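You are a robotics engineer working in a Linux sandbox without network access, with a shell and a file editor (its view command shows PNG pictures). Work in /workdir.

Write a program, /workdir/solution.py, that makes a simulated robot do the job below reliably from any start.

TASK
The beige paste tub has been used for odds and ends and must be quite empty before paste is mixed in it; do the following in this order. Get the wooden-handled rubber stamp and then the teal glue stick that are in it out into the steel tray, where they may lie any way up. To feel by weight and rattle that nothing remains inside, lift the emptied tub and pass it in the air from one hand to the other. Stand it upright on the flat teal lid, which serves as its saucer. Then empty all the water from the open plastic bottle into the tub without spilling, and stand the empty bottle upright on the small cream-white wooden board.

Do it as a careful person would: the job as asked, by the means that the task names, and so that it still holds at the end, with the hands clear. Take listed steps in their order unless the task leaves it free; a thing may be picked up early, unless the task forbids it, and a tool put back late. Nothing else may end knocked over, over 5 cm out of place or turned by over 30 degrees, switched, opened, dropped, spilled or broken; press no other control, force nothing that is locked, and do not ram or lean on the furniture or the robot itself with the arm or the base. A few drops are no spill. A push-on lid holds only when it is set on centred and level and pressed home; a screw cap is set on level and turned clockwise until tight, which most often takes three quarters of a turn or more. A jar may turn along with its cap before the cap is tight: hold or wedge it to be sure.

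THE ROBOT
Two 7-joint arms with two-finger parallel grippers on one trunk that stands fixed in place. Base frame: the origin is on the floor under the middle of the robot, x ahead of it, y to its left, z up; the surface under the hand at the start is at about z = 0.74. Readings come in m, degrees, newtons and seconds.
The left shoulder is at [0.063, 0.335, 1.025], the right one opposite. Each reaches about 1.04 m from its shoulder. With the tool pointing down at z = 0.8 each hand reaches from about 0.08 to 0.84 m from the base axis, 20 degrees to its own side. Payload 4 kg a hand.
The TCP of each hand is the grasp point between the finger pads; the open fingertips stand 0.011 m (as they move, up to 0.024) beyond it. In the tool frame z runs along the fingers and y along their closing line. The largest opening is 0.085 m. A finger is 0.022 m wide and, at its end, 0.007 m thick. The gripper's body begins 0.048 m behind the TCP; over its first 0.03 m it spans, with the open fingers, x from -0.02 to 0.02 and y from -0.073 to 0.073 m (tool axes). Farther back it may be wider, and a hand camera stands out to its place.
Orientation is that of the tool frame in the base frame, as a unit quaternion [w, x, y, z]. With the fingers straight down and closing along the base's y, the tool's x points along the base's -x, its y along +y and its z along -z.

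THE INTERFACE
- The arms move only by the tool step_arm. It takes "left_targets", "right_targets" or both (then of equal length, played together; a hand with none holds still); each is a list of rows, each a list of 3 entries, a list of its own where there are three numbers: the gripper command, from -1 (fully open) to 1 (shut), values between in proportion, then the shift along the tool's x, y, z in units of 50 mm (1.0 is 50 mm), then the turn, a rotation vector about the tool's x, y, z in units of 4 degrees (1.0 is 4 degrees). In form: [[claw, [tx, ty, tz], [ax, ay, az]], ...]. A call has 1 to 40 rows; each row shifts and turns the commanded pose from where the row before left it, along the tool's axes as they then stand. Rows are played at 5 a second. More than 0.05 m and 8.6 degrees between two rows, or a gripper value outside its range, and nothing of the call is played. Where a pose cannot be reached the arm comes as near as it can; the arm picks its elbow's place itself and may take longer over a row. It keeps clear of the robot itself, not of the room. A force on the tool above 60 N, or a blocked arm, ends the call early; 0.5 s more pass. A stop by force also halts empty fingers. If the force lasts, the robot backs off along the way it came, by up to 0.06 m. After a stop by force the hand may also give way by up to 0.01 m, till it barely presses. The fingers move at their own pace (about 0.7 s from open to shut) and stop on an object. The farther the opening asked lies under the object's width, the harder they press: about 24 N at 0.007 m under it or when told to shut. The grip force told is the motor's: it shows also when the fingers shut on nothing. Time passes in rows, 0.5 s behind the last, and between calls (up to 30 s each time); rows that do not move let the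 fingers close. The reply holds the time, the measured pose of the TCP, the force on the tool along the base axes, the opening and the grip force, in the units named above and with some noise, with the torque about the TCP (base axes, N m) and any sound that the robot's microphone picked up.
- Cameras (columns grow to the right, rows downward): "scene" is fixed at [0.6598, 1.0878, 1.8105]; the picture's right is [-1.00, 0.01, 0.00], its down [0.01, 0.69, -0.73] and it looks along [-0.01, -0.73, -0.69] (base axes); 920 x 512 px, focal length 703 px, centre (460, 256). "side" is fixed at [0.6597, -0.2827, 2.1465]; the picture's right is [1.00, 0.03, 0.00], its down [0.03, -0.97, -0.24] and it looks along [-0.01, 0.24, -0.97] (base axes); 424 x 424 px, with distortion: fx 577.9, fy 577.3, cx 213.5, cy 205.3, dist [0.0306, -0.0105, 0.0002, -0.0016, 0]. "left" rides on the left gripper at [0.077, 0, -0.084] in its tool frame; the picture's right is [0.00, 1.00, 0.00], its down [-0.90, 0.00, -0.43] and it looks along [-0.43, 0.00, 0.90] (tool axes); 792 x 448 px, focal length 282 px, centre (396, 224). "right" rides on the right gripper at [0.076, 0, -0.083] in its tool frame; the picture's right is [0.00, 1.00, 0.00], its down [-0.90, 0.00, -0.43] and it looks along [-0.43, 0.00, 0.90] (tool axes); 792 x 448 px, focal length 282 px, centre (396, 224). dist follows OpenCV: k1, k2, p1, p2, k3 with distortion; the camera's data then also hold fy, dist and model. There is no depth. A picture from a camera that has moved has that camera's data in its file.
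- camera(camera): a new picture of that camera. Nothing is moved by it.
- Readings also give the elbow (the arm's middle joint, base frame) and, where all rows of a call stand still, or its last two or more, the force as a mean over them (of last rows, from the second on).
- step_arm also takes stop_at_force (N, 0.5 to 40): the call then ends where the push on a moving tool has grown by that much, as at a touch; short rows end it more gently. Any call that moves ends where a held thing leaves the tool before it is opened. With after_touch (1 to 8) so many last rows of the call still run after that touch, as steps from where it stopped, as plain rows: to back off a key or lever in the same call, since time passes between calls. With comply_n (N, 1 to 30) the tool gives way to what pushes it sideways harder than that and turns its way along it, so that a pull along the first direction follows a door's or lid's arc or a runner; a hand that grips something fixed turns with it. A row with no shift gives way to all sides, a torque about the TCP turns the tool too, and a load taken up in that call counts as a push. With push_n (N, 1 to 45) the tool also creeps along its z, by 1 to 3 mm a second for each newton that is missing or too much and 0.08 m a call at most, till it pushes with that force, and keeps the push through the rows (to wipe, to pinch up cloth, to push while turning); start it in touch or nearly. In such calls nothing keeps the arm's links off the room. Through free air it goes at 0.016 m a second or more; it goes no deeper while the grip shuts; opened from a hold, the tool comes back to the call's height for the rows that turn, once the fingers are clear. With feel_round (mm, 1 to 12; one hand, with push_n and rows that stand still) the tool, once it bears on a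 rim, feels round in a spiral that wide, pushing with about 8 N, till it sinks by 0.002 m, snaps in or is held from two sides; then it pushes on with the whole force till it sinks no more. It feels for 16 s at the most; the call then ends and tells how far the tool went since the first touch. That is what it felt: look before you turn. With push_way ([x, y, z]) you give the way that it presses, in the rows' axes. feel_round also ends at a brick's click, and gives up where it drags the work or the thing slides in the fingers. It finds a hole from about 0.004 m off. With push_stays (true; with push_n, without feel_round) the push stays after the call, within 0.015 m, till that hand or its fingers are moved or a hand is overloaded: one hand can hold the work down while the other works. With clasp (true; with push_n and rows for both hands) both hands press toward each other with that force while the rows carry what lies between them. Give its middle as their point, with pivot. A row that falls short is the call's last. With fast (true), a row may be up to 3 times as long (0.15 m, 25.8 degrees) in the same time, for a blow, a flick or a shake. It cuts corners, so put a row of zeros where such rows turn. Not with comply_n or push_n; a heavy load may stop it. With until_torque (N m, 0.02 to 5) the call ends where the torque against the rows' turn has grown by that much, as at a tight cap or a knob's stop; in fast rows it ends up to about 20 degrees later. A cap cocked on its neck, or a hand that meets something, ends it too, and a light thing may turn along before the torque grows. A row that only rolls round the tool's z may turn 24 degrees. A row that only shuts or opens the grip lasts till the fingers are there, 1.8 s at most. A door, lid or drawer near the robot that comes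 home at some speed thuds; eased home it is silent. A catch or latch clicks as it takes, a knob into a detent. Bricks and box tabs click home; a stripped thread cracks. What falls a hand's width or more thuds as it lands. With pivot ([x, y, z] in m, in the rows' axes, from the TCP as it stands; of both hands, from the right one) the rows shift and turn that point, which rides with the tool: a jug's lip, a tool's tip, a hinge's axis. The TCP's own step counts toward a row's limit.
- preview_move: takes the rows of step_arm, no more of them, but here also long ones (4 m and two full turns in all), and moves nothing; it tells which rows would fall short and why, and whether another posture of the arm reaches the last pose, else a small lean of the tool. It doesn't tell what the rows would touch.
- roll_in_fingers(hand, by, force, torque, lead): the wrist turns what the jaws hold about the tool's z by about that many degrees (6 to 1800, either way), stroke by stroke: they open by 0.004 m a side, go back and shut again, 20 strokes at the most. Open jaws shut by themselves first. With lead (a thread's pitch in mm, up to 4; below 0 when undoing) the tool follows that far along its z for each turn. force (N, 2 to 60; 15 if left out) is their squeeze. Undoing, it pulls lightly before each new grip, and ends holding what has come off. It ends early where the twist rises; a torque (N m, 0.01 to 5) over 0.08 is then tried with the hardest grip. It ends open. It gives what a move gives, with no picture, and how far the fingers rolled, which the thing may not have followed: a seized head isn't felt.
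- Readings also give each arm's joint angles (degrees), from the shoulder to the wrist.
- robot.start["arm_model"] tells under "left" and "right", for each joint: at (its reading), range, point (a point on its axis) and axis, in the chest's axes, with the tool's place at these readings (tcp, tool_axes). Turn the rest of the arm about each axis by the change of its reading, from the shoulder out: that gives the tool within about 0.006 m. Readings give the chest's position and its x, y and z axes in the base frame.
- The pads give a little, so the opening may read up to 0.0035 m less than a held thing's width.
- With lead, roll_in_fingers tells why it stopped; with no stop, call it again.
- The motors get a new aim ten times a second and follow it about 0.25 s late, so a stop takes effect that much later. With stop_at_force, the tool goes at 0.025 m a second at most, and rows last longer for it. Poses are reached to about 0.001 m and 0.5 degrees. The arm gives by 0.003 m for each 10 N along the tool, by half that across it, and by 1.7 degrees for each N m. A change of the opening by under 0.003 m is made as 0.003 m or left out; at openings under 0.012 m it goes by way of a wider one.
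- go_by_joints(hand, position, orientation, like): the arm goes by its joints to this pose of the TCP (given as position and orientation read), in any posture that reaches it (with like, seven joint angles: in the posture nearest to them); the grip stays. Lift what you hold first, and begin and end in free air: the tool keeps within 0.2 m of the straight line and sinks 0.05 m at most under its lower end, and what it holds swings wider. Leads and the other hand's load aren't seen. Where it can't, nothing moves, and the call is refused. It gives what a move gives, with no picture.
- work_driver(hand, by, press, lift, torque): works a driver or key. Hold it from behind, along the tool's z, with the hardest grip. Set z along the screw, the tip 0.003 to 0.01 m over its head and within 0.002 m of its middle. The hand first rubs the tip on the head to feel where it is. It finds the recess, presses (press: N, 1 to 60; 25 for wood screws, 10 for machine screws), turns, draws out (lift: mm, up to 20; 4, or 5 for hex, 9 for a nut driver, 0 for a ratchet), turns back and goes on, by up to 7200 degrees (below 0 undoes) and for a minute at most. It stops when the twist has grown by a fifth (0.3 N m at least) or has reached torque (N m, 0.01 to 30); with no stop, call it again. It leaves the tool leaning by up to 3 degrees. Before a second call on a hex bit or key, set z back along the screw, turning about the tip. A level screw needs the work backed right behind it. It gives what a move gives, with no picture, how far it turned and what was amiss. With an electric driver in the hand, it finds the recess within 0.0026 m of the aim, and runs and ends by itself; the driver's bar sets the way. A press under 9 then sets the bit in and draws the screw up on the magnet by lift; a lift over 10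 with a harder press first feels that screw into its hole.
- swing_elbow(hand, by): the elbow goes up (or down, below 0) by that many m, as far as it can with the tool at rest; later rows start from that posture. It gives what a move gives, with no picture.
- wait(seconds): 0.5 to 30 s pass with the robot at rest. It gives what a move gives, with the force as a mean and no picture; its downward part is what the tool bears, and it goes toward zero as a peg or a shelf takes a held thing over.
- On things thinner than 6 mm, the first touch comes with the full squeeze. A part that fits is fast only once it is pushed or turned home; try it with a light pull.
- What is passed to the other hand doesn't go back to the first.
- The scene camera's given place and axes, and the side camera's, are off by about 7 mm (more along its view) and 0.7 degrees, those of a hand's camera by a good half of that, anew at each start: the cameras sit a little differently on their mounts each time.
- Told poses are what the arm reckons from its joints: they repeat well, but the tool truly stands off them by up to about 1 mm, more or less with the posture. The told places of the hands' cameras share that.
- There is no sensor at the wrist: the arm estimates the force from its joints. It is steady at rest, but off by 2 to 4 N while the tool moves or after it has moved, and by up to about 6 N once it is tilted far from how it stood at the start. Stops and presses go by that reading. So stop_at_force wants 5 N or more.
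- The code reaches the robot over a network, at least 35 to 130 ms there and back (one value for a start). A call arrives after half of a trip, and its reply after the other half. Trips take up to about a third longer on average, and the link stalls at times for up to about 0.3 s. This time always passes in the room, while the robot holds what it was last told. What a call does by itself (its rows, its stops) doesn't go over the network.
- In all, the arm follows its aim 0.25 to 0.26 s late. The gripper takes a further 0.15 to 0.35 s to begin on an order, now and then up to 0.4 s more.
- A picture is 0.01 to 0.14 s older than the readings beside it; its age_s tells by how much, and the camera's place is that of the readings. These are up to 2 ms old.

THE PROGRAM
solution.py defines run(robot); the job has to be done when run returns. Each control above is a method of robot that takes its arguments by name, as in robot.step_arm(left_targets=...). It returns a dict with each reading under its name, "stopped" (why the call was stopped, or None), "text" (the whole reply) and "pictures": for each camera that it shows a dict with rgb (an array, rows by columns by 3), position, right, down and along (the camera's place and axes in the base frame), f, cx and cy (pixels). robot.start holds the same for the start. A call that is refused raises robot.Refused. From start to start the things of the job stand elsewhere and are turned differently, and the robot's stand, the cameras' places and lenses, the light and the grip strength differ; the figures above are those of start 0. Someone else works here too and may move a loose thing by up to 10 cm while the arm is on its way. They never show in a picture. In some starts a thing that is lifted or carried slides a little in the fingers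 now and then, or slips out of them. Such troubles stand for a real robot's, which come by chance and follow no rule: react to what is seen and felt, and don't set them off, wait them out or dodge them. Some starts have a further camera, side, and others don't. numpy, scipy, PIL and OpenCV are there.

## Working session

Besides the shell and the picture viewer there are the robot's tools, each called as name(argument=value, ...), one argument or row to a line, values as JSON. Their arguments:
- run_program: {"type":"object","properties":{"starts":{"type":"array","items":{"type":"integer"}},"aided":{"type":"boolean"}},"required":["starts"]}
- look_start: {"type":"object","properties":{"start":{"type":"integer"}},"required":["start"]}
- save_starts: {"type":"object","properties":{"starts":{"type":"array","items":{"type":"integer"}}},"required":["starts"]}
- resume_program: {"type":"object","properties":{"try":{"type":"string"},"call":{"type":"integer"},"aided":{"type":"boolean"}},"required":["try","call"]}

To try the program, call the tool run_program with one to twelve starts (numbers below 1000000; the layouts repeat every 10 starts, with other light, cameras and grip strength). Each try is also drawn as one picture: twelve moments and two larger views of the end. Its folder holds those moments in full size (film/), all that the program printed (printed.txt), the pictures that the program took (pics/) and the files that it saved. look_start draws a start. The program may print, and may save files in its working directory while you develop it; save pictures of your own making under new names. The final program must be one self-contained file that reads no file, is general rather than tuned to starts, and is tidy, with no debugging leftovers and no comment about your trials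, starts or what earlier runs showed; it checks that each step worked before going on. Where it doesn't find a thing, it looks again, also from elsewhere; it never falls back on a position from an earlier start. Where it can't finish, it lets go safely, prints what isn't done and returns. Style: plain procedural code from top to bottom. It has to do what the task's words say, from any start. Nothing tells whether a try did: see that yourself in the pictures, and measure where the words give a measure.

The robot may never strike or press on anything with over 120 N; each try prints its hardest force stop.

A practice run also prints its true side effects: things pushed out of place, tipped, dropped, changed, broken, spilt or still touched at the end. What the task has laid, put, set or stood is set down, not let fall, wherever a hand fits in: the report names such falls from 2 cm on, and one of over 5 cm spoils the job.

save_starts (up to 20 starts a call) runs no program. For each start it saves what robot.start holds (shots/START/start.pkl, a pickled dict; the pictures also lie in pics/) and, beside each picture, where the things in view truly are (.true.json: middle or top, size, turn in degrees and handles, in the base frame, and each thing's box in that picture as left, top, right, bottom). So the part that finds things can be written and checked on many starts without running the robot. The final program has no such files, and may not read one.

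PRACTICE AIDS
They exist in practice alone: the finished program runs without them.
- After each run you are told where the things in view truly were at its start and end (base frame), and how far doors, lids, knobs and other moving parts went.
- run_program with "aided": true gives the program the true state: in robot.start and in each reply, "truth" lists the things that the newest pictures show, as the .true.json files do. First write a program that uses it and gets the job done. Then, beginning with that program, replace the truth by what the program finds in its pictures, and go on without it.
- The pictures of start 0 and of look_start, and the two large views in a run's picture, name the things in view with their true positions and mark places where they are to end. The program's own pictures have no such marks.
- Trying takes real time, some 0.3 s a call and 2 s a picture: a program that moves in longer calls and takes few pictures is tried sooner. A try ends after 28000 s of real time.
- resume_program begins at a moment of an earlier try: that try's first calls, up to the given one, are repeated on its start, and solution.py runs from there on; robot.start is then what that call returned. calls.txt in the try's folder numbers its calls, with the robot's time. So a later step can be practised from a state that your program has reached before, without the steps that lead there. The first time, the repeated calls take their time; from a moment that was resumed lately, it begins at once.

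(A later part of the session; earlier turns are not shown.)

run_program(
  starts=[1,2,3,4,5,6,7,8,9,10],
  aided=true,
)

```text
start 1: the program ran to its end; ended at 196 s after 115 calls; force stops 0; side effects: none; picture: runs/008_start1/film.png
truly, at the start (base frame, m): rubber stamp middle [0.623, -0.063, 0.791], turned -142.0 degrees; steel tray top [0.466, 0.218, 0.744], turned -166.0 degrees; glue stick middle [0.583, -0.095, 0.808], turned -139.0 degrees; paste tub middle [0.611, -0.071, 0.778], turned -140.0 degrees; tub lid middle [0.448, -0.133, 0.746], turned -5.0 degrees; water bottle middle [0.528, -0.288, 0.846], turned 46.0 degrees; primed board middle [0.88, 0.132, 0.744], turned 29.0 degrees; pot sharpener middle [0.532, 0.232, 0.76], turned -135.0 degrees; steel tray middle [0.466, 0.218, 0.753], turned -166.0 degrees; paper ball middle [0.509, -0.367, 0.757]; ruler middle [0.611, 0.28, 0.764], turned -112.0 degrees; sponge middle [0.41, -0.452, 0.756]
truly, at the end (base frame, m): rubber stamp middle [0.437, 0.21, 0.783], turned -105.0 degrees; steel tray top [0.466, 0.218, 0.744], turned -166.0 degrees; glue stick middle [0.385, 0.178, 0.792], turned -90.0 degrees; paste tub middle [0.448, -0.134, 0.791], turned -104.0 degrees; tub lid middle [0.448, -0.133, 0.746], turned -5.0 degrees; water bottle middle [0.882, 0.134, 0.855], turned -15.0 degrees; primed board middle [0.88, 0.132, 0.744], turned 29.0 degrees; ruler middle [0.611, 0.28, 0.764], turned -112.0 degrees; eraser middle [0.967, -0.102, 0.746], turned 71.0 degrees; HB pencil middle [0.814, -0.171, 0.744], turned -164.0 degrees; pot sharpener middle [0.532, 0.232, 0.76], turned -135.0 degrees; steel tray middle [0.466, 0.218, 0.753], turned -166.0 degrees
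truly, parts that move: sharpener crank turns from 0 (shut) to 360 (open) degrees: 0 at the start, 0 to 0 on the way, 0 at the end
[0.5275, -0.3779, 0.8688] w 0.0849 F [-4.1, 2.5, 0.6] q [-55.9, 71.3, -40.7, 75.9, -21.1, 79.7, 127.1] None
bottle moved [0. 0. 0.]
 right t 139.5 [0.5277, -0.2889, 0.8407] w 0.0589 F [-3.6, 2.6, 3.3] q [-51.4, 72.1, -42.6, 86.6, -23.3, 64.8, 128.8] None
31.6
None
 right t 142.1 [0.5274, -0.287, 0.9388] w 0.0584 F [-4.3, 2.2, -3.4] q [-52.9, 61.7, -45.9, 88.0, -27.3, 70.0, 122.8] None
   T water bottle {'centre': [0.527, -0.287, 0.94], 'yaw': 45.0, 'tilt': 2, 'foot_top_z': [0.832, 1.048]}
[(np.float64(0.96), (105, 20, 1)), (np.float64(0.96), (135, 20, 1)), (np.float64(0.96), (120, 20, 1)), (np.float64(0.9), (105, 20, 1)), (np.float64(0.9), (120, 20, 1)), (np.float64(0.8), (90, 10, 1)), (np.float64(0.8), (105, 10, 1)), (np.float64(0.8), (120, 10, 1))]
None
 right t 145.5 [0.3929, -0.147, 0.9458] w 0.0584 F [-4.1, 2.1, -1.6] q [-44.7, 55.1, -48.7, 110.6, -32.0, 58.7, 115.8] None
   T water bottle {'centre': [0.393, -0.146, 0.947], 'yaw': 56.0, 'tilt': 15, 'foot_top_z': [0.833, 1.062]}
None
50 right t 155.1 [0.3233, -0.1337, 0.8495] w 0.0589 F [-5.3, 2.4, -2.6] q [-35.9, 60.1, -29.8, 123.9, -45.9, 49.7, 84.4] None
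None []
None
79.0 right t 160.8 [0.3247, -0.1141, 0.8732] w 0.0589 F [-4.3, 2.0, -1.4] q [-29.2, 54.6, -25.3, 124.6, -52.6, 54.8, 58.1] None
None []
None
104.0 right t 166.5 [0.3936, -0.0808, 0.9314] w 0.0589 F [-4.8, 2.1, 1.2] q [-16.8, 45.7, -17.6, 113.6, -58.5, 68.2, -3.8] None
None []
 right t 171.2 [0.3934, -0.0809, 0.9314] w 0.0589 F [-5.0, 2.2, 0.8] q [-16.8, 45.7, -17.6, 113.5, -58.4, 68.3, -3.9] None
None
 right t 176.9 [0.3933, -0.1459, 0.9464] w 0.0589 F [-4.0, 2.3, 0.0] q [-44.4, 54.5, -47.9, 111.0, -33.1, 58.6, 116.5] None
park left t 180.1 [0.4001, 0.451, 1.1201] w 0.0248 F [-0.7, -1.1, 0.2] q [-43.9, -3.3, 0.3, 103.7, 149.7, -72.9, -98.5] None
(0, 30)
board right t 186.8 [0.8798, 0.1324, 0.9271] w 0.0589 F [-1.2, 2.6, -1.1] q [13.4, 72.7, -43.5, 55.2, -37.9, -20.0, 75.9] None
stopped in row 6 (right hand): the force on the tool changed by as much as was asked; the commanded pose now lies on the row's line, as far along as the tool got
down right t 190.4 [0.88, 0.1326, 0.8504] w 0.0589 F [-2.6, 2.1, 1.2] q [12.9, 81.3, -47.4, 53.8, -23.9, -23.7, 68.6] stopped in row 6 (right hand): the force on the tool changed by as much as was asked; the commanded pose now lies on the row's line, as far along as the tool got
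[0.88  0.132 0.848]
   T water bottle {'centre': [0.882, 0.134, 0.855], 'yaw': -15.0, 'tilt': 0, 'foot_top_z': [0.748, 0.961]}

start 2: the program ran to its end; ended at 184 s after 111 calls; force stops 0; side effects: none; picture: runs/008_start2/film.png
truly, at the start (base frame, m): rubber stamp middle [0.694, -0.063, 0.791], turned -142.0 degrees; steel tray top [0.536, 0.218, 0.744], turned -166.0 degrees; glue stick middle [0.654, -0.095, 0.808], turned -139.0 degrees; paste tub middle [0.682, -0.071, 0.778], turned -140.0 degrees; tub lid middle [0.501, -0.102, 0.746], turned 33.0 degrees; water bottle middle [0.677, -0.263, 0.846], turned 96.0 degrees; primed board middle [0.952, 0.233, 0.744], turned -142.0 degrees
truly, at the end (base frame, m): rubber stamp middle [0.507, 0.212, 0.783], turned -105.0 degrees; steel tray top [0.536, 0.218, 0.744], turned -166.0 degrees; glue stick middle [0.454, 0.177, 0.792], turned -91.0 degrees; paste tub middle [0.499, -0.105, 0.791], turned -108.0 degrees; tub lid middle [0.501, -0.102, 0.746], turned 33.0 degrees; water bottle middle [0.905, 0.197, 0.854], turned 77.0 degrees; primed board middle [0.952, 0.233, 0.744], turned -142.0 degrees; ruler middle [0.681, 0.28, 0.764], turned -112.0 degrees; pot sharpener middle [0.603, 0.231, 0.76], turned -135.0 degrees; steel tray middle [0.536, 0.218, 0.753], turned -166.0 degrees
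, -0.3411, 0.869] w 0.0848 F [-0.3, -2.5, 0.7] q [-52.6, 64.3, -35.3, 93.6, -54.9, 49.3, 139.2] None
bottle moved [0. 0. 0.]
 right t 129.2 [0.6774, -0.2642, 0.8404] w 0.0604 F [-2.2, -1.9, 2.5] q [-44.6, 69.9, -39.6, 91.9, -60.5, 39.1, 142.6] None
25.3
None
 right t 131.8 [0.6766, -0.2625, 0.9374] w 0.0604 F [-2.1, -1.0, -4.1] q [-45.0, 57.9, -40.6, 93.5, -59.6, 42.5, 131.5] None
   T water bottle {'centre': [0.677, -0.261, 0.944], 'yaw': 96.0, 'tilt': 0, 'foot_top_z': [0.837, 1.05]}
[(np.float64(0.96), (105, 20, 1)), (np.float64(0.96), (120, 20, 1)), (np.float64(0.9), (105, 20, 1)), (np.float64(0.9), (120, 20, 1)), (np.float64(0.82), (90, 20, 1)), (np.float64(0.8), (90, 10, 1)), (np.float64(0.8), (105, 10, 1)), (np.float64(0.76), (90, 20, 1))]
None
 right t 135.5 [0.4436, -0.1178, 0.9466] w 0.0604 F [-3.4, -1.9, -5.2] q [-32.5, 52.8, -38.4, 102.1, -40.5, 64.2, 118.2] None
   T water bottle {'centre': [0.445, -0.117, 0.952], 'yaw': 135.0, 'tilt': 15, 'foot_top_z': [0.838, 1.067]}
None
50 right t 144.3 [0.3729, -0.1039, 0.8494] w 0.0604 F [-3.4, -1.4, -4.2] q [-24.6, 58.9, -23.2, 115.5, -53.0, 57.7, 83.4] None
None []
None
79.0 right t 150.0 [0.3769, -0.0849, 0.8736] w 0.0604 F [-3.0, 0.5, -1.9] q [-19.1, 53.8, -19.4, 116.3, -58.3, 61.1, 55.9] None
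None []
None
104.0 right t 155.6 [0.444, -0.052, 0.9317] w 0.0604 F [-4.2, 0.0, -1.3] q [-8.3, 47.9, -11.9, 103.6, -61.9, 72.9, -8.7] None
None []
 right t 160.3 [0.444, -0.0521, 0.9317] w 0.0604 F [-4.2, -0.1, -1.2] q [-8.3, 47.9, -11.9, 103.7, -61.9, 72.9, -8.6] None
None
 right t 165.7 [0.4445, -0.1162, 0.9455] w 0.0604 F [-3.9, -0.4, -0.7] q [-32.0, 52.8, -37.6, 102.2, -41.4, 64.4, 118.6] None
park left t 168.6 [0.4, 0.4501, 1.1206] w 0.0248 F [-0.4, -0.6, -2.4] q [-96.6, 43.4, -103.7, 90.6, 17.4, 81.9, 55.9] None
(0.06, 40)
board right t 173.4 [0.9033, 0.1982, 0.9278] w 0.0604 F [-3.0, -3.2, 0.7] q [28.9, 75.9, 0.9, 31.2, -74.2, 11.5, 77.1] None
stopped in row 8 (right hand): the force on the tool changed by as much as was asked; the commanded pose now lies on the row's line, as far along as the tool got
down right t 177.4 [0.906, 0.1954, 0.8495] w 0.0604 F [-1.6, -2.6, 2.8] q [24.8, 84.4, -17.1, 28.4, -87.0, 6.5, 107.4] stopped in row 8 (right hand): the force on the tool changed by as much as was asked; the commanded pose now lies on the row's line, as far along as the tool got
[0.9047 0.1961 0.848 ]
   T water bottle {'centre': [0.905, 0.197, 0.854], 'yaw': 77.0, 'tilt': 0, 'foot_top_z': [0.748, 0.961]}

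start 3: the program ran to its end; ended at 192 s after 113 calls; force stops 0; side effects: none; picture: runs/008_start3/film.png
truly, at the start (base frame, m): rubber stamp middle [0.623, -0.063, 0.791], turned -142.0 degrees; steel tray top [0.466, 0.218, 0.744], turned -166.0 degrees; glue stick middle [0.583, -0.095, 0.808], turned -139.0 degrees; paste tub middle [0.611, -0.071, 0.778], turned -140.0 degrees; tub lid middle [0.475, -0.147, 0.746], turned 146.0 degrees; water bottle middle [0.619, -0.253, 0.846], turned -138.0 degrees; primed board middle [0.873, 0.148, 0.744], turned -50.0 degrees; paper ball middle [0.509, -0.367, 0.757]
truly, at the end (base frame, m): rubber stamp middle [0.436, 0.211, 0.783], turned -105.0 degrees; steel tray top [0.466, 0.218, 0.744], turned -166.0 degrees; glue stick middle [0.384, 0.177, 0.792], turned -90.0 degrees; paste tub middle [0.474, -0.149, 0.791], turned -89.0 degrees; tub lid middle [0.475, -0.147, 0.746], turned 146.0 degrees; water bottle middle [0.872, 0.148, 0.855], turned -172.0 degrees; primed board middle [0.873, 0.148, 0.744], turned -50.0 degrees; eraser middle [0.967, -0.102, 0.746], turned 71.0 degrees; HB pencil middle [0.814, -0.171, 0.744], turned -164.0 degrees; ruler middle [0.611, 0.28, 0.764], turned -112.0 degrees; pot sharpener middle [0.532, 0.232, 0.76], turned -135.0 degrees; steel tray middle [0.466, 0.218, 0.753], turned -166.0 degrees; lettered sheet middle [1.055, -0.102, 0.74], its own corners [[1.361, 0.065, 0.74], [0.732, 0.055, 0.74], [0.748, -0.269, 0.74], [1.378, -0.259, 0.74]], 100% lying open
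truly, parts that move: sharpener crank turns from 0 (shut) to 360 (open) degrees: 0 at the start, 0 to 0 on the way, 0 at the end; shavings drawer slides from 0 (shut) to 46 (open) mm: 0 at the start, 0 to 0 on the way, 0 at the end
0.5958, -0.3392, 0.8695] w 0.0847 F [2.0, -0.7, -1.8] q [-49.7, 65.8, -31.7, 84.0, -42.1, 65.7, 133.5] None
bottle moved [0. 0. 0.]
 right t 138.3 [0.6188, -0.2533, 0.8397] w 0.0607 F [3.4, -1.8, -0.7] q [-42.8, 69.0, -35.1, 87.9, -46.3, 53.6, 136.2] None
25.7
None
 right t 140.9 [0.6186, -0.2525, 0.9391] w 0.0607 F [3.8, 0.8, -9.5] q [-44.0, 58.0, -37.6, 89.1, -46.9, 57.9, 127.3] None
   T water bottle {'centre': [0.619, -0.252, 0.946], 'yaw': -138.0, 'tilt': 0, 'foot_top_z': [0.839, 1.053]}
[(np.float64(0.96), (105, 20, 1)), (np.float64(0.96), (120, 20, 1)), (np.float64(0.9), (105, 20, 1)), (np.float64(0.9), (120, 20, 1)), (np.float64(0.8), (90, 10, 1)), (np.float64(0.8), (105, 10, 1)), (np.float64(0.74), (90, 10, 1)), (np.float64(0.74), (105, 10, 1))]
None
 right t 144.1 [0.4202, -0.1604, 0.9465] w 0.0603 F [3.3, 0.5, -6.1] q [-38.5, 51.6, -37.4, 105.3, -38.1, 67.2, 120.9] None
   T water bottle {'centre': [0.421, -0.16, 0.951], 'yaw': -117.0, 'tilt': 15, 'foot_top_z': [0.836, 1.065]}
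None
50 right t 153.2 [0.3489, -0.1479, 0.8496] w 0.0603 F [0.8, -0.5, -7.7] q [-29.7, 57.5, -20.1, 118.4, -48.4, 60.1, 86.0] None
None []
None
79.0 right t 158.8 [0.3509, -0.1289, 0.873] w 0.0603 F [1.7, 1.2, -4.5] q [-24.1, 53.0, -16.0, 120.0, -54.2, 63.8, 59.8] None
None []
None
104.0 right t 164.6 [0.4196, -0.0953, 0.932] w 0.0603 F [-0.4, 0.4, -1.7] q [-12.1, 45.9, -8.6, 108.5, -59.5, 75.8, -4.1] None
None []
 right t 169.2 [0.4192, -0.0957, 0.9319] w 0.0603 F [0.2, 0.8, -1.5] q [-12.1, 45.9, -8.6, 108.6, -59.5, 75.8, -4.0] None
None
 right t 174.7 [0.4195, -0.161, 0.9464] w 0.0603 F [1.3, 1.0, -1.8] q [-38.2, 51.4, -37.1, 105.3, -38.1, 67.4, 120.8] None
park left t 178.7 [0.4008, 0.4484, 1.1213] w 0.0248 F [0.0, -1.8, 0.5] q [-29.3, -3.3, 29.6, 116.2, 129.1, -73.9, -72.6] None
(0, 50)
board right t 183.0 [0.8726, 0.1482, 0.9279] w 0.0596 F [2.7, -0.3, -3.0] q [11.9, 73.2, -32.6, 46.4, -66.7, 12.4, 105.4] None
stopped in row 8 (right hand): the force on the tool changed by as much as was asked; the commanded pose now lies on the row's line, as far along as the tool got
down right t 187.0 [0.8728, 0.1483, 0.85] w 0.0596 F [3.6, 0.8, -2.8] q [9.7, 82.7, -42.8, 44.2, -68.2, 9.3, 119.3] stopped in row 8 (right hand): the force on the tool changed by as much as was asked; the commanded pose now lies on the row's line, as far along as the tool got
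[0.873 0.148 0.848]
   T water bottle {'centre': [0.872, 0.148, 0.855], 'yaw': -172.0, 'tilt': 0, 'foot_top_z': [0.748, 0.961]}

start 4: the program ran to its end; ended at 187 s after 111 calls; force stops 0; side effects: none; picture: runs/008_start4/film.png
truly, at the start (base frame, m): rubber stamp middle [0.659, -0.098, 0.791], turned -142.0 degrees; steel tray top [0.501, 0.182, 0.744], turned -166.0 degrees; glue stick middle [0.619, -0.13, 0.808], turned -139.0 degrees; paste tub middle [0.647, -0.106, 0.778], turned -140.0 degrees; tub lid middle [0.523, -0.202, 0.746], turned 93.0 degrees; water bottle middle [0.874, -0.365, 0.846], turned 101.0 degrees; primed board middle [0.919, 0.12, 0.744], turned 92.0 degrees
truly, at the end (base frame, m): rubber stamp middle [0.472, 0.175, 0.783], turned -104.0 degrees; steel tray top [0.501, 0.182, 0.744], turned -166.0 degrees; glue stick middle [0.417, 0.141, 0.792], turned -90.0 degrees; paste tub middle [0.524, -0.201, 0.791], turned -134.0 degrees; tub lid middle [0.523, -0.202, 0.746], turned 93.0 degrees; water bottle middle [0.92, 0.121, 0.855], turned 146.0 degrees; primed board middle [0.919, 0.12, 0.744], turned 92.0 degrees; ruler middle [0.646, 0.244, 0.764], turned -112.0 degrees; eraser middle [1.002, -0.137, 0.746], turned 71.0 degrees; pot sharpener middle [0.568, 0.196, 0.76], turned -135.0 degrees; HB pencil middle [0.85, -0.207, 0.744], turned -164.0 degrees
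ht t 126.9 [0.7873, -0.3413, 0.8694] w 0.0851 F [-0.9, 0.0, 0.2] q [34.9, 62.0, 41.8, 106.5, -13.4, -39.7, -33.1] None
bottle moved [0. 0. 0.]
 right t 131.2 [0.8729, -0.3645, 0.8397] w 0.0604 F [-0.9, 0.3, 1.0] q [27.2, 69.5, 40.8, 87.7, -12.4, -30.5, -33.0] None
29.7
None
 right t 133.7 [0.8745, -0.3663, 0.9381] w 0.0604 F [0.3, 0.2, -3.4] q [26.6, 57.5, 40.2, 88.6, -6.6, -22.6, -30.5] None
   T water bottle {'centre': [0.876, -0.367, 0.945], 'yaw': 100.0, 'tilt': 0, 'foot_top_z': [0.838, 1.052]}
[(np.float64(0.95), (60, 20, -1)), (np.float64(0.95), (75, 20, -1)), (np.float64(0.9), (90, 20, -1)), (np.float64(0.89), (75, 20, -1)), (np.float64(0.89), (60, 20, -1)), (np.float64(0.78), (75, 10, 1)), (np.float64(0.74), (75, 10, 1)), (np.float64(0.73), (105, 10, -1))]
None
 right t 139.1 [0.5734, -0.2272, 0.9462] w 0.0604 F [-1.4, 1.0, -3.9] q [3.4, 46.0, 37.3, 117.3, 82.9, -93.3, -9.7] None
   T water bottle {'centre': [0.572, -0.225, 0.953], 'yaw': -179.0, 'tilt': 15, 'foot_top_z': [0.839, 1.066]}
None
50 right t 149.3 [0.6454, -0.2321, 0.8493] w 0.0604 F [-0.9, -0.1, -3.1] q [4.1, 63.6, 36.8, 102.5, 72.2, -96.1, 50.4] None
None []
None
79.0 right t 154.9 [0.6476, -0.2132, 0.8739] w 0.0604 F [-1.8, 0.4, -1.4] q [8.6, 61.1, 40.3, 104.3, 70.5, -96.5, 75.5] None
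None []
None
104.0 right t 160.5 [0.5907, -0.1651, 0.9324] w 0.0604 F [-2.0, 0.4, 0.9] q [19.8, 52.8, 49.2, 117.6, 71.1, -99.9, 126.3] None
None []
 right t 165.1 [0.5908, -0.1651, 0.932] w 0.0604 F [-1.9, 0.6, 0.8] q [19.7, 52.9, 49.1, 117.6, 71.1, -99.9, 126.2] None
None
 right t 170.4 [0.5729, -0.2257, 0.9451] w 0.0604 F [-0.5, 0.9, 0.2] q [3.4, 45.7, 36.8, 117.5, 82.9, -92.6, -9.0] None
park left t 174.6 [0.4017, 0.4499, 1.1199] w 0.0248 F [0.7, -0.2, 2.2] q [-140.3, 7.3, -102.6, 101.9, -22.1, 69.7, 74.2] None
(0, 30)
board right t 178.4 [0.9187, 0.1204, 0.9292] w 0.0604 F [-1.0, 0.5, 1.3] q [31.1, 70.0, 13.5, 46.0, 48.5, -10.1, -58.8] None
stopped in row 7 (right hand): the force on the tool changed by as much as was asked; the commanded pose now lies on the row's line, as far along as the tool got
down right t 182.0 [0.9194, 0.1191, 0.8477] w 0.0604 F [-1.0, 0.6, 3.0] q [33.7, 78.1, 22.8, 44.5, 33.2, -16.1, -53.2] stopped in row 7 (right hand): the force on the tool changed by as much as was asked; the commanded pose now lies on the row's line, as far along as the tool got
[0.919 0.12  0.848]
   T water bottle {'centre': [0.92, 0.121, 0.855], 'yaw': 146.0, 'tilt': 0, 'foot_top_z': [0.748, 0.961]}

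start 5: the program ran to its end; ended at 192 s after 114 calls; force stops 0; side effects: none; picture: runs/008_start5/film.png
truly, at the start (base frame, m): rubber stamp middle [0.623, -0.063, 0.791], turned -142.0 degrees; steel tray top [0.466, 0.218, 0.744], turned -166.0 degrees; glue stick middle [0.583, -0.095, 0.808], turned -139.0 degrees; paste tub middle [0.611, -0.071, 0.778], turned -140.0 degrees; tub lid middle [0.325, -0.006, 0.746], turned 76.0 degrees; water bottle middle [0.585, -0.233, 0.846], turned -95.0 degrees; primed board middle [0.905, 0.136, 0.744], turned -33.0 degrees; steel tray middle [0.466, 0.218, 0.753], turned -166.0 degrees; pot sharpener middle [0.532, 0.232, 0.76], turned -135.0 degrees; ruler middle [0.611, 0.28, 0.764], turned -112.0 degrees; paper ball middle [0.509, -0.367, 0.757]; sponge middle [0.41, -0.452, 0.756]
truly, at the end (base frame, m): rubber stamp middle [0.436, 0.212, 0.783], turned -90.0 degrees; steel tray top [0.466, 0.218, 0.744], turned -166.0 degrees; glue stick middle [0.384, 0.175, 0.792], turned -90.0 degrees; paste tub middle [0.326, -0.01, 0.791], turned -134.0 degrees; tub lid middle [0.325, -0.006, 0.746], turned 76.0 degrees; water bottle middle [0.905, 0.135, 0.855], turned -160.0 degrees; primed board middle [0.905, 0.136, 0.744], turned -33.0 degrees; eraser middle [0.967, -0.102, 0.746], turned 71.0 degrees; HB pencil middle [0.814, -0.171, 0.744], turned -164.0 degrees; ruler middle [0.611, 0.28, 0.764], turned -112.0 degrees; pot sharpener middle [0.532, 0.232, 0.76], turned -135.0 degrees; steel tray middle [0.466, 0.218, 0.753], turned -166.0 degrees; lettered sheet middle [1.055, -0.102, 0.74], its own corners [[1.361, 0.065, 0.74], [0.732, 0.055, 0.74], [0.748, -0.269, 0.74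], [1.378, -0.259, 0.74]], 100% lying open
truly, parts that move: sharpener crank turns from 0 (shut) to 360 (open) degrees: 0 at the start, 0 to 0 on the way, 0 at the end; shavings drawer slides from 0 (shut) to 46 (open) mm: 0 at the start, 0 to 0 on the way, 0 at the end
rk left t 121.0 [0.3983, 0.4519, 1.1191] w 0.0248 F [2.2, -0.8, -1.9] q [-70.2, -2.7, -23.9, 103.1, 148.2, -74.3, -96.4] None
23 68
pour plan cpu 7.3 t 122.5
[(1.31, 90), (1.3, 75), (1.29, 60), (1.21, 75)]
pre right t 128.8 [0.5835, -0.3225, 0.8693] w 0.0853 F [0.2, -0.6, -1.3] q [-48.1, 73.4, -42.8, 71.0, -22.8, 76.2, 122.5] None
bottle moved [0. 0. 0.]
 right t 133.1 [0.5849, -0.2334, 0.84] w 0.06 F [1.5, 0.2, 1.7] q [-42.8, 74.9, -44.6, 79.3, -24.8, 62.7, 124.0] None
38.2
None
 right t 135.7 [0.5851, -0.233, 0.9392] w 0.06 F [2.1, 0.6, -5.3] q [-43.8, 64.6, -46.9, 80.6, -28.7, 67.2, 118.0] None
   T water bottle {'centre': [0.585, -0.232, 0.946], 'yaw': -95.0, 'tilt': 0, 'foot_top_z': [0.839, 1.052]}
[(np.float64(0.44), (150, 10, 1)), (np.float64(0.38), (150, 10, 1))]
None
 right t 140.8 [0.2987, -0.057, 0.9465] w 0.06 F [2.1, -0.9, -4.7] q [-11.7, 62.3, -50.3, 90.5, -15.0, 83.1, 108.3] None
   T water bottle {'centre': [0.299, -0.055, 0.953], 'yaw': -38.0, 'tilt': 15, 'foot_top_z': [0.841, 1.065]}
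None
50 right t 150.7 [0.2488, -0.11, 0.8482] w 0.06 F [1.6, 0.2, -6.1] q [-3.4, 68.2, -27.1, 95.5, -18.6, 84.5, 74.5] None
None []
None
79.0 right t 156.4 [0.2442, -0.1026, 0.8743] w 0.06 F [3.3, 0.1, -3.7] q [1.3, 66.6, -20.7, 95.2, -25.1, 91.0, 53.4] None
None []
None
104.0 right t 162.0 [0.2633, -0.0545, 0.9324] w 0.06 F [2.6, -1.2, -2.2] q [10.3, 62.3, -11.8, 91.3, -38.3, 102.1, 16.4] None
None []
 right t 166.7 [0.2633, -0.0546, 0.9324] w 0.06 F [2.6, -1.1, -2.0] q [10.3, 62.3, -11.8, 91.3, -38.3, 102.1, 16.5] None
None
 right t 172.1 [0.2969, -0.0583, 0.9455] w 0.06 F [1.9, -0.8, -1.5] q [-12.0, 62.2, -50.1, 91.0, -15.1, 82.8, 108.9] None
park left t 174.7 [0.4002, 0.4508, 1.1199] w 0.0248 F [1.1, -1.7, -0.7] q [-78.8, 16.4, -29.5, 96.7, 141.3, -89.0, -63.5] None
(0, 30)
board right t 182.3 [0.9056, 0.1357, 0.9273] w 0.0592 F [1.9, 2.2, 0.0] q [21.6, 71.0, -20.5, 46.7, -37.8, -9.0, 56.2] None
stopped in row 9 (right hand): the force on the tool changed by as much as was asked; the commanded pose now lies on the row's line, as far along as the tool got
down right t 187.1 [0.9056, 0.1349, 0.848] w 0.0592 F [0.9, 1.8, 1.6] q [18.0, 80.4, -32.5, 45.3, -21.2, -14.8, 52.6] stopped in row 9 (right hand): the force on the tool changed by as much as was asked; the commanded pose now lies on the row's line, as far along as the tool got
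[0.905 0.136 0.848]
   T water bottle {'centre': [0.905, 0.135, 0.855], 'yaw': -160.0, 'tilt': 0, 'foot_top_z': [0.748, 0.961]}

start 6: the program ran to its end; ended at 196 s after 115 calls; force stops 0; side effects: none; picture: runs/008_start6/film.png
truly, at the start (base frame, m): rubber stamp middle [0.623, -0.134, 0.791], turned -142.0 degrees; steel tray top [0.466, 0.147, 0.744], turned -166.0 degrees; glue stick middle [0.583, -0.166, 0.808], turned -139.0 degrees; paste tub middle [0.611, -0.141, 0.778], turned -140.0 degrees; tub lid middle [0.367, -0.124, 0.746], turned 31.0 degrees; water bottle middle [0.628, -0.351, 0.846], turned 36.0 degrees; primed board middle [0.904, 0.069, 0.744], turned 64.0 degrees; pot sharpener middle [0.532, 0.161, 0.76], turned -135.0 degrees; steel tray middle [0.466, 0.147, 0.753], turned -166.0 degrees; ruler middle [0.611, 0.209, 0.764], turned -112.0 degrees; paper ball middle [0.509, -0.438, 0.757]
truly, at the end (base frame, m): rubber stamp middle [0.436, 0.14, 0.783], turned -106.0 degrees; steel tray top [0.466, 0.147, 0.744], turned -166.0 degrees; glue stick middle [0.383, 0.105, 0.792], turned -90.0 degrees; paste tub middle [0.367, -0.124, 0.791], turned -121.0 degrees; tub lid middle [0.367, -0.124, 0.746], turned 31.0 degrees; water bottle middle [0.904, 0.07, 0.855], turned 27.0 degrees; primed board middle [0.904, 0.069, 0.744], turned 64.0 degrees; eraser middle [0.967, -0.172, 0.746], turned 71.0 degrees; HB pencil middle [0.814, -0.242, 0.744], turned -164.0 degrees; lettered sheet middle [1.055, -0.173, 0.74], its own corners [[1.361, -0.006, 0.74], [0.732, -0.016, 0.74], [0.748, -0.34, 0.74], [1.378, -0.33, 0.74]], 100% lying open; ruler middle [0.611, 0.209, 0.764], turned -112.0 degrees
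right t 133.6 [0.5828, -0.4281, 0.8697] w 0.0847 F [4.2, -1.8, -3.0] q [-69.0, 70.2, -47.1, 90.5, -31.7, 51.9, 125.9] None
bottle moved [0. 0. 0.]
 right t 137.9 [0.6278, -0.3511, 0.8397] w 0.0605 F [5.0, -1.6, -1.9] q [-60.6, 74.4, -49.1, 92.5, -36.0, 40.0, 129.0] None
28.3
None
 right t 140.5 [0.6281, -0.3505, 0.9394] w 0.0605 F [5.5, -1.5, -5.5] q [-61.8, 62.7, -52.2, 93.7, -37.6, 44.2, 119.9] None
   T water bottle {'centre': [0.628, -0.35, 0.946], 'yaw': 36.0, 'tilt': 0, 'foot_top_z': [0.84, 1.053]}
[(np.float64(0.72), (150, 20, 1)), (np.float64(0.61), (150, 20, 1)), (np.float64(0.6), (135, 10, 1)), (np.float64(0.54), (135, 10, 1)), (np.float64(0.18), (150, 10, 1)), (np.float64(0.17), (150, 10, 1)), (np.float64(0.11), (135, 20, 1)), (np.float64(0.05), (135, 20, 1))]
None
 right t 146.0 [0.3368, -0.1712, 0.9463] w 0.0605 F [2.1, 0.6, -6.8] q [-25.4, 63.0, -50.2, 87.8, -8.4, 93.2, 111.6] None
   T water bottle {'centre': [0.338, -0.169, 0.953], 'yaw': 122.0, 'tilt': 15, 'foot_top_z': [0.839, 1.067]}
None
50 right t 154.9 [0.2772, -0.2123, 0.8491] w 0.0605 F [3.5, 1.7, -8.3] q [-19.8, 62.3, -25.6, 100.0, -11.9, 83.1, 74.6] None
None []
None
79.0 right t 160.6 [0.2669, -0.1966, 0.873] w 0.0605 F [1.0, 1.4, -5.7] q [-13.3, 56.1, -18.0, 103.4, -18.6, 84.2, 51.6] None
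None []
None
104.0 right t 166.3 [0.2907, -0.1254, 0.9323] w 0.0605 F [2.1, 1.5, -3.3] q [3.4, 48.9, -5.4, 98.5, -32.8, 94.9, 1.5] None
None []
 right t 171.3 [0.2906, -0.1256, 0.9322] w 0.0605 F [2.1, 1.5, -3.2] q [3.3, 49.0, -5.4, 98.5, -32.8, 94.9, 1.6] None
None
 right t 176.8 [0.3366, -0.171, 0.9461] w 0.0605 F [2.0, 2.7, -3.7] q [-25.5, 63.2, -50.6, 87.8, -8.1, 93.2, 111.0] None
park left t 180.0 [0.399, 0.4513, 1.1187] w 0.0249 F [-2.0, 1.8, -0.5] q [-82.1, 17.3, -33.7, 96.9, 142.2, -88.1, -64.1] None
(0, 50)
board right t 184.9 [0.9051, 0.0686, 0.9295] w 0.0605 F [3.8, -0.3, -1.8] q [2.5, 76.3, -43.5, 43.4, -36.0, 16.9, 86.5] None
stopped in row 8 (right hand): the force on the tool changed by as much as was asked; the commanded pose now lies on the row's line, as far along as the tool got
down right t 189.5 [0.904, 0.0694, 0.8474] w 0.0605 F [4.6, -2.2, 0.2] q [1.1, 86.1, -52.5, 42.0, -33.7, 13.7, 96.7] stopped in row 8 (right hand): the force on the tool changed by as much as was asked; the commanded pose now lies on the row's line, as far along as the tool got
[0.904 0.069 0.848]
   T water bottle {'centre': [0.904, 0.07, 0.855], 'yaw': 27.0, 'tilt': 0, 'foot_top_z': [0.748, 0.961]}

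start 7: the program ran to its end; ended at 184 s after 112 calls; force stops 0; side effects: water bottle tipped; picture: runs/008_start7/film.png
truly, at the start (base frame, m): rubber stamp middle [0.694, -0.063, 0.791], turned -142.0 degrees; steel tray top [0.536, 0.218, 0.744], turned -166.0 degrees; glue stick middle [0.654, -0.095, 0.808], turned -139.0 degrees; paste tub middle [0.682, -0.071, 0.778], turned -140.0 degrees; tub lid middle [0.402, -0.011, 0.746], turned 27.0 degrees; water bottle middle [0.769, -0.273, 0.846], turned 76.0 degrees; primed board middle [0.962, 0.236, 0.744], turned -152.0 degrees; steel tray middle [0.536, 0.218, 0.753], turned -166.0 degrees; pot sharpener middle [0.603, 0.231, 0.76], turned -135.0 degrees; ruler middle [0.681, 0.28, 0.764], turned -112.0 degrees
truly, at the end (base frame, m): rubber stamp middle [0.506, 0.211, 0.783], turned -104.0 degrees; steel tray top [0.536, 0.218, 0.744], turned -166.0 degrees; glue stick middle [0.453, 0.176, 0.792], turned -104.0 degrees; paste tub middle [0.403, -0.012, 0.791], turned -77.0 degrees; tub lid middle [0.402, -0.011, 0.746], turned 27.0 degrees; water bottle middle [1.069, 0.113, 0.771], turned -56.0 degrees; primed board middle [0.962, 0.236, 0.744], turned -152.0 degrees; ruler middle [0.681, 0.28, 0.764], turned -112.0 degrees; pot sharpener middle [0.603, 0.231, 0.76], turned -135.0 degrees; steel tray middle [0.536, 0.218, 0.753], turned -166.0 degrees
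247, -0.3507, 0.8692] w 0.0851 F [0.0, -0.9, -2.1] q [-51.3, 76.6, -52.2, 73.3, -28.2, 46.2, 113.7] None
bottle moved [0. 0. 0.]
 right t 129.2 [0.7687, -0.2728, 0.8396] w 0.0589 F [-0.3, -2.0, -1.9] q [-41.9, 80.5, -52.9, 69.9, -29.2, 39.0, 113.2] None
33.1
None
 right t 131.7 [0.769, -0.2727, 0.9392] w 0.0589 F [-0.9, -3.0, -6.5] q [-42.4, 70.5, -53.9, 71.1, -30.3, 42.0, 105.1] None
   T water bottle {'centre': [0.769, -0.272, 0.946], 'yaw': 76.0, 'tilt': 0, 'foot_top_z': [0.839, 1.053]}
[(np.float64(0.96), (150, 20, 1)), (np.float64(0.96), (135, 20, 1)), (np.float64(0.9), (135, 20, 1)), (np.float64(0.85), (150, 20, 1)), (np.float64(0.81), (120, 10, 1)), (np.float64(0.8), (135, 10, 1)), (np.float64(0.75), (120, 10, 1)), (np.float64(0.74), (135, 10, 1))]
None
 right t 137.4 [0.372, -0.0588, 0.9457] w 0.0589 F [2.3, -1.9, -3.5] q [-12.2, 68.3, -53.7, 75.9, -10.5, 91.0, 102.5] None
   T water bottle {'centre': [0.373, -0.057, 0.953], 'yaw': 160.0, 'tilt': 15, 'foot_top_z': [0.84, 1.065]}
None
50 right t 145.7 [0.3148, -0.1007, 0.8488] w 0.0589 F [1.2, -1.3, -5.1] q [-9.4, 66.2, -31.8, 90.8, -17.9, 81.2, 64.6] None
None []
None
79.0 right t 151.3 [0.3017, -0.0838, 0.8732] w 0.0589 F [3.6, -1.5, -1.6] q [-3.7, 60.3, -25.0, 93.8, -25.4, 82.4, 40.5] None
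None []
None
104.0 right t 156.9 [0.3272, -0.0135, 0.932] w 0.0589 F [1.2, 0.3, -1.5] q [10.3, 55.2, -14.1, 84.3, -38.3, 93.6, -13.1] None
None []
 right t 161.5 [0.3273, -0.0135, 0.932] w 0.0589 F [0.9, 0.2, -1.0] q [10.2, 55.2, -14.1, 84.4, -38.4, 93.5, -13.1] None
None
 right t 166.9 [0.3724, -0.0589, 0.9459] w 0.0583 F [1.8, 0.1, -1.5] q [-12.2, 68.1, -53.5, 75.9, -10.7, 90.9, 102.4] None
park left t 169.1 [0.3999, 0.4499, 1.1195] w 0.0248 F [-0.1, 0.2, 3.2] q [-100.9, 60.5, -109.5, 96.2, 16.2, 74.1, 56.5] None
(0.08, 30)
board right t 176.2 [0.8905, 0.1996, 0.9312] w 0.0583 F [-0.3, -0.4, -1.9] q [35.2, 72.5, 6.1, 39.1, -37.2, -2.0, 30.4] None
stopped in row 2 (right hand): the force on the tool changed by as much as was asked; the commanded pose now lies on the row's line, as far along as the tool got
down right t 179.2 [0.8924, 0.1992, 0.8665] w 0.0583 F [-2.0, -0.8, 0.4] q [32.6, 78.7, -2.6, 37.2, -30.1, -7.2, 31.3] stopped in row 2 (right hand): the force on the tool changed by as much as was asked; the commanded pose now lies on the row's line, as far along as the tool got
[0.8914 0.1984 0.848 ]
   T water bottle {'centre': [1.07, 0.112, 0.771], 'yaw': -56.0, 'tilt': 90, 'foot_top_z': [0.725, 0.817]}

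start 8: the program ran to its end; ended at 186 s after 112 calls; force stops 0; side effects: none; picture: runs/008_start8/film.png
truly, at the start (base frame, m): rubber stamp middle [0.659, -0.098, 0.791], turned -142.0 degrees; steel tray top [0.501, 0.183, 0.744], turned -166.0 degrees; glue stick middle [0.619, -0.13, 0.808], turned -139.0 degrees; paste tub middle [0.647, -0.106, 0.778], turned -140.0 degrees; tub lid middle [0.491, -0.171, 0.746], turned 80.0 degrees; water bottle middle [0.722, -0.306, 0.846], turned -38.0 degrees; primed board middle [0.808, 0.098, 0.744], turned 54.0 degrees; paper ball middle [0.544, -0.402, 0.757]; steel tray middle [0.501, 0.183, 0.753], turned -166.0 degrees; sponge middle [0.446, -0.488, 0.756]; pot sharpener middle [0.568, 0.196, 0.76], turned -135.0 degrees
truly, at the end (base frame, m): rubber stamp middle [0.465, 0.176, 0.783], turned -108.0 degrees; steel tray top [0.501, 0.183, 0.744], turned -166.0 degrees; glue stick middle [0.418, 0.141, 0.792], turned -105.0 degrees; paste tub middle [0.491, -0.171, 0.791], turned -105.0 degrees; tub lid middle [0.491, -0.171, 0.746], turned 80.0 degrees; water bottle middle [0.809, 0.099, 0.855], turned -41.0 degrees; primed board middle [0.808, 0.098, 0.744], turned 54.0 degrees; ruler middle [0.646, 0.244, 0.764], turned -112.0 degrees; HB pencil middle [0.85, -0.207, 0.744], turned -164.0 degrees; pot sharpener middle [0.568, 0.196, 0.76], turned -135.0 degrees; eraser middle [1.002, -0.137, 0.746], turned 71.0 degrees; steel tray middle [0.501, 0.183, 0.753], turned -166.0 degrees
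, 75)]
pre right t 127.0 [0.6771, -0.3838, 0.8697] w 0.0852 F [4.2, 0.9, -1.3] q [-37.3, 62.3, -7.6, 80.5, -70.3, 71.6, 139.8] None
bottle moved [0. 0. 0.]
 right t 131.4 [0.7217, -0.3063, 0.8397] w 0.0604 F [3.7, -1.3, 0.6] q [-29.3, 65.7, -10.0, 79.2, -75.9, 63.6, 140.7] None
25.2
None
 right t 134.0 [0.7218, -0.3052, 0.9393] w 0.0604 F [4.3, 1.0, -6.2] q [-29.4, 55.1, -10.2, 80.6, -73.3, 65.5, 130.8] None
   T water bottle {'centre': [0.722, -0.305, 0.946], 'yaw': -38.0, 'tilt': 0, 'foot_top_z': [0.839, 1.052]}
[(np.float64(0.96), (105, 20, 1)), (np.float64(0.9), (105, 20, 1)), (np.float64(0.81), (90, 20, 1)), (np.float64(0.8), (90, 10, 1)), (np.float64(0.75), (90, 20, 1)), (np.float64(0.74), (90, 10, 1)), (np.float64(0.71), (75, 10, 1)), (np.float64(0.65), (75, 10, 1))]
None
 right t 138.1 [0.4355, -0.184, 0.9448] w 0.0604 F [4.1, -0.2, -8.2] q [-24.1, 47.0, -11.3, 101.4, -48.6, 83.0, 132.7] None
   T water bottle {'centre': [0.437, -0.183, 0.951], 'yaw': 1.0, 'tilt': 15, 'foot_top_z': [0.839, 1.063]}
None
50 right t 148.1 [0.3668, -0.1703, 0.8482] w 0.0604 F [3.2, 0.4, -7.4] q [-16.6, 55.3, 1.5, 114.7, -55.2, 76.5, 94.7] None
None []
None
79.0 right t 153.7 [0.3682, -0.151, 0.8734] w 0.0604 F [1.8, -1.0, -6.1] q [-10.7, 51.6, 6.1, 116.3, -58.9, 80.4, 66.1] None
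None []
None
104.0 right t 159.3 [0.4356, -0.1172, 0.9319] w 0.0604 F [2.2, 0.6, -3.8] q [0.0, 46.8, 13.2, 105.5, -64.6, 90.6, 1.1] None
None []
 right t 164.0 [0.4357, -0.1175, 0.9318] w 0.0604 F [2.1, 0.4, -3.6] q [-0.1, 46.9, 13.2, 105.4, -64.6, 90.6, 1.2] None
None
 right t 169.4 [0.4359, -0.183, 0.9465] w 0.0604 F [1.8, 0.4, -2.9] q [-23.9, 46.9, -11.1, 101.4, -48.9, 83.3, 132.5] None
park left t 173.5 [0.4002, 0.4491, 1.12] w 0.0248 F [0.6, 1.6, 0.4] q [-92.9, 49.9, -110.8, 90.6, 25.6, 85.3, 46.7] None
(0, 60)
board right t 177.2 [0.8079, 0.0992, 0.9273] w 0.06 F [3.1, -0.7, -0.7] q [9.2, 64.0, -16.3, 62.7, -89.3, 32.6, 123.0] None
stopped in row 8 (right hand): the force on the tool changed by as much as was asked; the commanded pose now lies on the row's line, as far along as the tool got
down right t 181.2 [0.8078, 0.098, 0.8481] w 0.06 F [4.2, 0.1, -1.3] q [7.8, 72.4, -19.4, 61.8, -96.0, 32.9, 136.1] stopped in row 8 (right hand): the force on the tool changed by as much as was asked; the commanded pose now lies on the row's line, as far along as the tool got
[0.808 0.098 0.848]
   T water bottle {'centre': [0.809, 0.099, 0.855], 'yaw': -41.0, 'tilt': 0, 'foot_top_z': [0.748, 0.961]}

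start 9: the program ran to its end; ended at 165 s after 104 calls; force stops 0; side effects: water bottle is still touched; picture: runs/008_start9/film.png
truly, at the start (base frame, m): rubber stamp middle [0.694, -0.063, 0.791], turned -142.0 degrees; steel tray top [0.536, 0.218, 0.744], turned -166.0 degrees; glue stick middle [0.654, -0.095, 0.808], turned -139.0 degrees; paste tub middle [0.682, -0.071, 0.778], turned -140.0 degrees; tub lid middle [0.379, 0.007, 0.746], turned -20.0 degrees; water bottle middle [0.709, -0.26, 0.846], turned 22.0 degrees; primed board middle [0.989, 0.265, 0.744], turned -130.0 degrees; steel tray middle [0.536, 0.218, 0.753], turned -166.0 degrees; pot sharpener middle [0.603, 0.232, 0.76], turned -135.0 degrees; paper ball middle [0.579, -0.367, 0.757]; sponge middle [0.481, -0.452, 0.756]
truly, at the end (base frame, m): rubber stamp middle [0.507, 0.212, 0.783], turned -90.0 degrees; steel tray top [0.536, 0.218, 0.744], turned -166.0 degrees; glue stick middle [0.455, 0.178, 0.792], turned -90.0 degrees; paste tub middle [0.379, 0.007, 0.791], turned -136.0 degrees; tub lid middle [0.379, 0.007, 0.746], turned -20.0 degrees; water bottle middle [0.35, -0.04, 0.948], turned 100.0 degrees; primed board middle [0.989, 0.265, 0.744], turned -130.0 degrees; steel tray middle [0.536, 0.218, 0.753], turned -166.0 degrees; pot sharpener middle [0.603, 0.232, 0.76], turned -135.0 degrees; paper ball middle [0.579, -0.367, 0.757]
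0.4305 0.0081 0.8264]
   T paste tub {'centre': [0.378, 0.006, 0.793], 'yaw': -135.0, 'tilt': 3, 'foot_top_z': [0.753, 0.833]}
   T tub lid {'centre': [0.379, 0.007, 0.746], 'yaw': -20.0, 'tilt': 0, 'foot_top_z': [0.74, 0.753]}
   T paste tub {'centre': [0.379, 0.007, 0.791], 'yaw': -136.0, 'tilt': 0, 'foot_top_z': [0.753, 0.828]}
   T tub lid {'centre': [0.379, 0.007, 0.746], 'yaw': -20.0, 'tilt': 0, 'foot_top_z': [0.74, 0.753]}
tub done cpu 5.7 t 109.4
park left t 112.8 [0.401, 0.4495, 1.1205] w 0.0248 F [-0.3, 0.5, 0.7] q [-95.7, 44.9, -105.4, 90.5, 19.5, 82.6, 53.6] None
43 68
pour plan cpu 7.9 t 114.4
[(1.84, 75), (1.83, 60), (1.58, 30), (1.54, 60)]
pre right t 121.2 [0.6852, -0.3472, 0.8685] w 0.0852 F [2.9, 2.3, -0.3] q [-46.9, 76.7, -45.8, 62.7, -25.7, 67.2, 114.6] None
bottle moved [0. 0. 0.]
 right t 125.3 [0.7091, -0.26, 0.8405] w 0.06 F [4.3, 2.4, 0.0] q [-40.1, 79.3, -47.5, 65.7, -27.3, 56.9, 116.1] None
31.4
None
 right t 127.9 [0.7092, -0.2595, 0.9397] w 0.06 F [2.8, 0.7, -3.5] q [-40.9, 69.7, -49.3, 67.2, -28.7, 59.8, 108.6] None
   T water bottle {'centre': [0.709, -0.259, 0.946], 'yaw': 22.0, 'tilt': 0, 'foot_top_z': [0.839, 1.052]}
[(np.float64(0.96), (150, 20, 1)), (np.float64(0.9), (150, 20, 1)), (np.float64(0.8), (135, 10, 1)), (np.float64(0.74), (135, 10, 1)), (np.float64(0.42), (150, 10, 1)), (np.float64(0.41), (135, 20, 1)), (np.float64(0.39), (150, 10, 1)), (np.float64(0.35), (135, 20, 1))]
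None
 right t 133.4 [0.3488, -0.0404, 0.9458] w 0.0592 F [2.5, 2.3, -3.7] q [-10.2, 65.8, -51.3, 80.3, -13.8, 87.0, 104.2] None
   T water bottle {'centre': [0.35, -0.04, 0.951], 'yaw': 98.0, 'tilt': 15, 'foot_top_z': [0.837, 1.066]}
None
50 right t 141.6 [0.2903, -0.0799, 0.849] w 0.0588 F [2.8, 3.2, -3.8] q [-6.2, 64.6, -30.0, 95.2, -21.6, 77.3, 66.8] None
None []
None
79.0 right t 147.2 [0.2775, -0.0654, 0.8728] w 0.0588 F [4.4, 1.5, -1.4] q [0.0, 58.7, -22.6, 97.9, -29.4, 79.6, 43.4] None
None []
None
104.0 right t 152.8 [0.3037, 0.0057, 0.9319] w 0.0588 F [3.0, 2.8, 0.5] q [13.7, 53.7, -12.2, 88.1, -41.6, 91.2, -11.7] None
None []
 right t 157.4 [0.3038, 0.0054, 0.9324] w 0.0588 F [2.9, 2.5, 0.6] q [13.6, 53.6, -12.3, 88.2, -41.6, 91.1, -11.7] None
None
 right t 162.8 [0.3481, -0.0394, 0.9457] w 0.0588 F [2.4, 1.1, 0.8] q [-10.2, 65.3, -51.0, 80.9, -14.1, 86.3, 104.3] None
park left t 165.2 [0.4005, 0.45, 1.1203] w 0.0248 F [-0.7, -0.6, 1.0] q [-101.4, 58.7, -108.0, 96.0, 14.6, 73.9, 58.0] None
TROUBLE the right hand finds no way to board

start 10: the program ran to its end; ended at 189 s after 114 calls; force stops 0; side effects: none; picture: runs/008_start10/film.png
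truly, at the start (base frame, m): rubber stamp middle [0.623, -0.063, 0.791], turned -142.0 degrees; steel tray top [0.466, 0.218, 0.744], turned -166.0 degrees; glue stick middle [0.583, -0.095, 0.808], turned -139.0 degrees; paste tub middle [0.611, -0.071, 0.778], turned -140.0 degrees; tub lid middle [0.424, -0.108, 0.746], turned -142.0 degrees; water bottle middle [0.66, -0.219, 0.846], turned -131.0 degrees; primed board middle [0.958, 0.234, 0.744], turned -169.0 degrees; steel tray middle [0.466, 0.218, 0.753], turned -166.0 degrees; pot sharpener middle [0.532, 0.232, 0.76], turned -135.0 degrees; ruler middle [0.611, 0.28, 0.764], turned -112.0 degrees
truly, at the end (base frame, m): rubber stamp middle [0.437, 0.21, 0.783], turned -90.0 degrees; steel tray top [0.466, 0.218, 0.744], turned -166.0 degrees; glue stick middle [0.383, 0.177, 0.792], turned -90.0 degrees; paste tub middle [0.426, -0.113, 0.791], turned -98.0 degrees; tub lid middle [0.424, -0.108, 0.746], turned -142.0 degrees; water bottle middle [0.88, 0.22, 0.854], turned -175.0 degrees; primed board middle [0.958, 0.234, 0.744], turned -169.0 degrees; ruler middle [0.611, 0.28, 0.764], turned -112.0 degrees; pot sharpener middle [0.532, 0.232, 0.76], turned -135.0 degrees; steel tray middle [0.466, 0.218, 0.753], turned -166.0 degrees
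truly, parts that move: sharpener crank turns from 0 (shut) to 360 (open) degrees: 0 at the start, 0 to 0 on the way, 0 at the end; shavings drawer slides from 0 (shut) to 46 (open) mm: 0 at the start, 0 to 0 on the way, 0 at the end
, 0.8696] w 0.0848 F [-1.3, -0.1, -0.8] q [-50.9, 73.5, -48.3, 79.0, -27.3, 56.8, 119.4] None
bottle moved [0. 0. 0.]
 right t 130.4 [0.6602, -0.2196, 0.8392] w 0.0603 F [-1.3, -0.4, -1.3] q [-43.3, 77.0, -50.2, 81.4, -29.2, 45.4, 120.6] None
32.6
None
 right t 133.2 [0.6599, -0.2187, 0.9394] w 0.0603 F [-1.3, 0.5, -6.2] q [-44.5, 66.6, -53.1, 82.9, -31.0, 48.6, 112.9] None
   T water bottle {'centre': [0.66, -0.218, 0.947], 'yaw': -131.0, 'tilt': 0, 'foot_top_z': [0.84, 1.054]}
[(np.float64(0.96), (120, 20, 1)), (np.float64(0.96), (135, 20, 1)), (np.float64(0.9), (120, 20, 1)), (np.float64(0.9), (135, 20, 1)), (np.float64(0.81), (105, 20, 1)), (np.float64(0.81), (105, 10, 1)), (np.float64(0.8), (120, 10, 1)), (np.float64(0.79), (150, 20, 1))]
None
 right t 137.4 [0.3767, -0.1397, 0.9458] w 0.0603 F [-0.9, 1.8, -3.6] q [-37.8, 59.3, -51.2, 101.1, -21.1, 69.5, 109.1] None
   T water bottle {'centre': [0.378, -0.138, 0.953], 'yaw': -90.0, 'tilt': 15, 'foot_top_z': [0.839, 1.067]}
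None
50 right t 146.8 [0.3045, -0.1449, 0.8487] w 0.0603 F [-1.6, 2.6, -4.2] q [-30.7, 60.6, -29.9, 115.1, -31.3, 59.6, 75.1] None
None []
None
79.0 right t 152.4 [0.3028, -0.1252, 0.873] w 0.0603 F [-2.1, 2.0, -0.9] q [-24.2, 55.6, -24.3, 116.4, -39.0, 64.0, 50.6] None
None []
None
104.0 right t 158.0 [0.3595, -0.0755, 0.9322] w 0.0603 F [-2.4, 1.4, 0.5] q [-10.1, 47.0, -15.4, 106.9, -49.1, 76.4, -6.1] None
None []
 right t 162.6 [0.3594, -0.0754, 0.9322] w 0.0603 F [-2.6, 1.5, 0.3] q [-10.0, 47.0, -15.3, 106.8, -49.0, 76.5, -6.6] None
None
 right t 168.0 [0.3758, -0.1388, 0.9463] w 0.0603 F [-2.2, 1.0, 0.2] q [-38.5, 59.4, -51.8, 101.8, -21.1, 68.6, 109.0] None
park left t 171.8 [0.3984, 0.4485, 1.1209] w 0.0248 F [1.0, -2.7, 0.7] q [-42.7, -3.7, 1.2, 104.0, 149.9, -72.9, -99.0] None
(0.08, 30)
board right t 179.1 [0.8793, 0.2205, 0.9306] w 0.0603 F [-0.6, -1.9, -2.0] q [36.6, 73.1, 4.3, 38.0, -72.2, -3.6, 66.6] None
stopped in row 10 (right hand): the force on the tool changed by as much as was asked; the commanded pose now lies on the row's line, as far along as the tool got
down right t 183.1 [0.8786, 0.219, 0.8467] w 0.0603 F [0.2, -0.9, 0.4] q [31.4, 81.5, -15.0, 36.0, -43.7, -11.8, 56.1] stopped in row 10 (right hand): the force on the tool changed by as much as was asked; the commanded pose now lies on the row's line, as far along as the tool got
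[0.8795 0.2187 0.848 ]
   T water bottle {'centre': [0.88, 0.22, 0.854], 'yaw': -175.0, 'tilt': 0, 'foot_top_z': [0.748, 0.961]}
```

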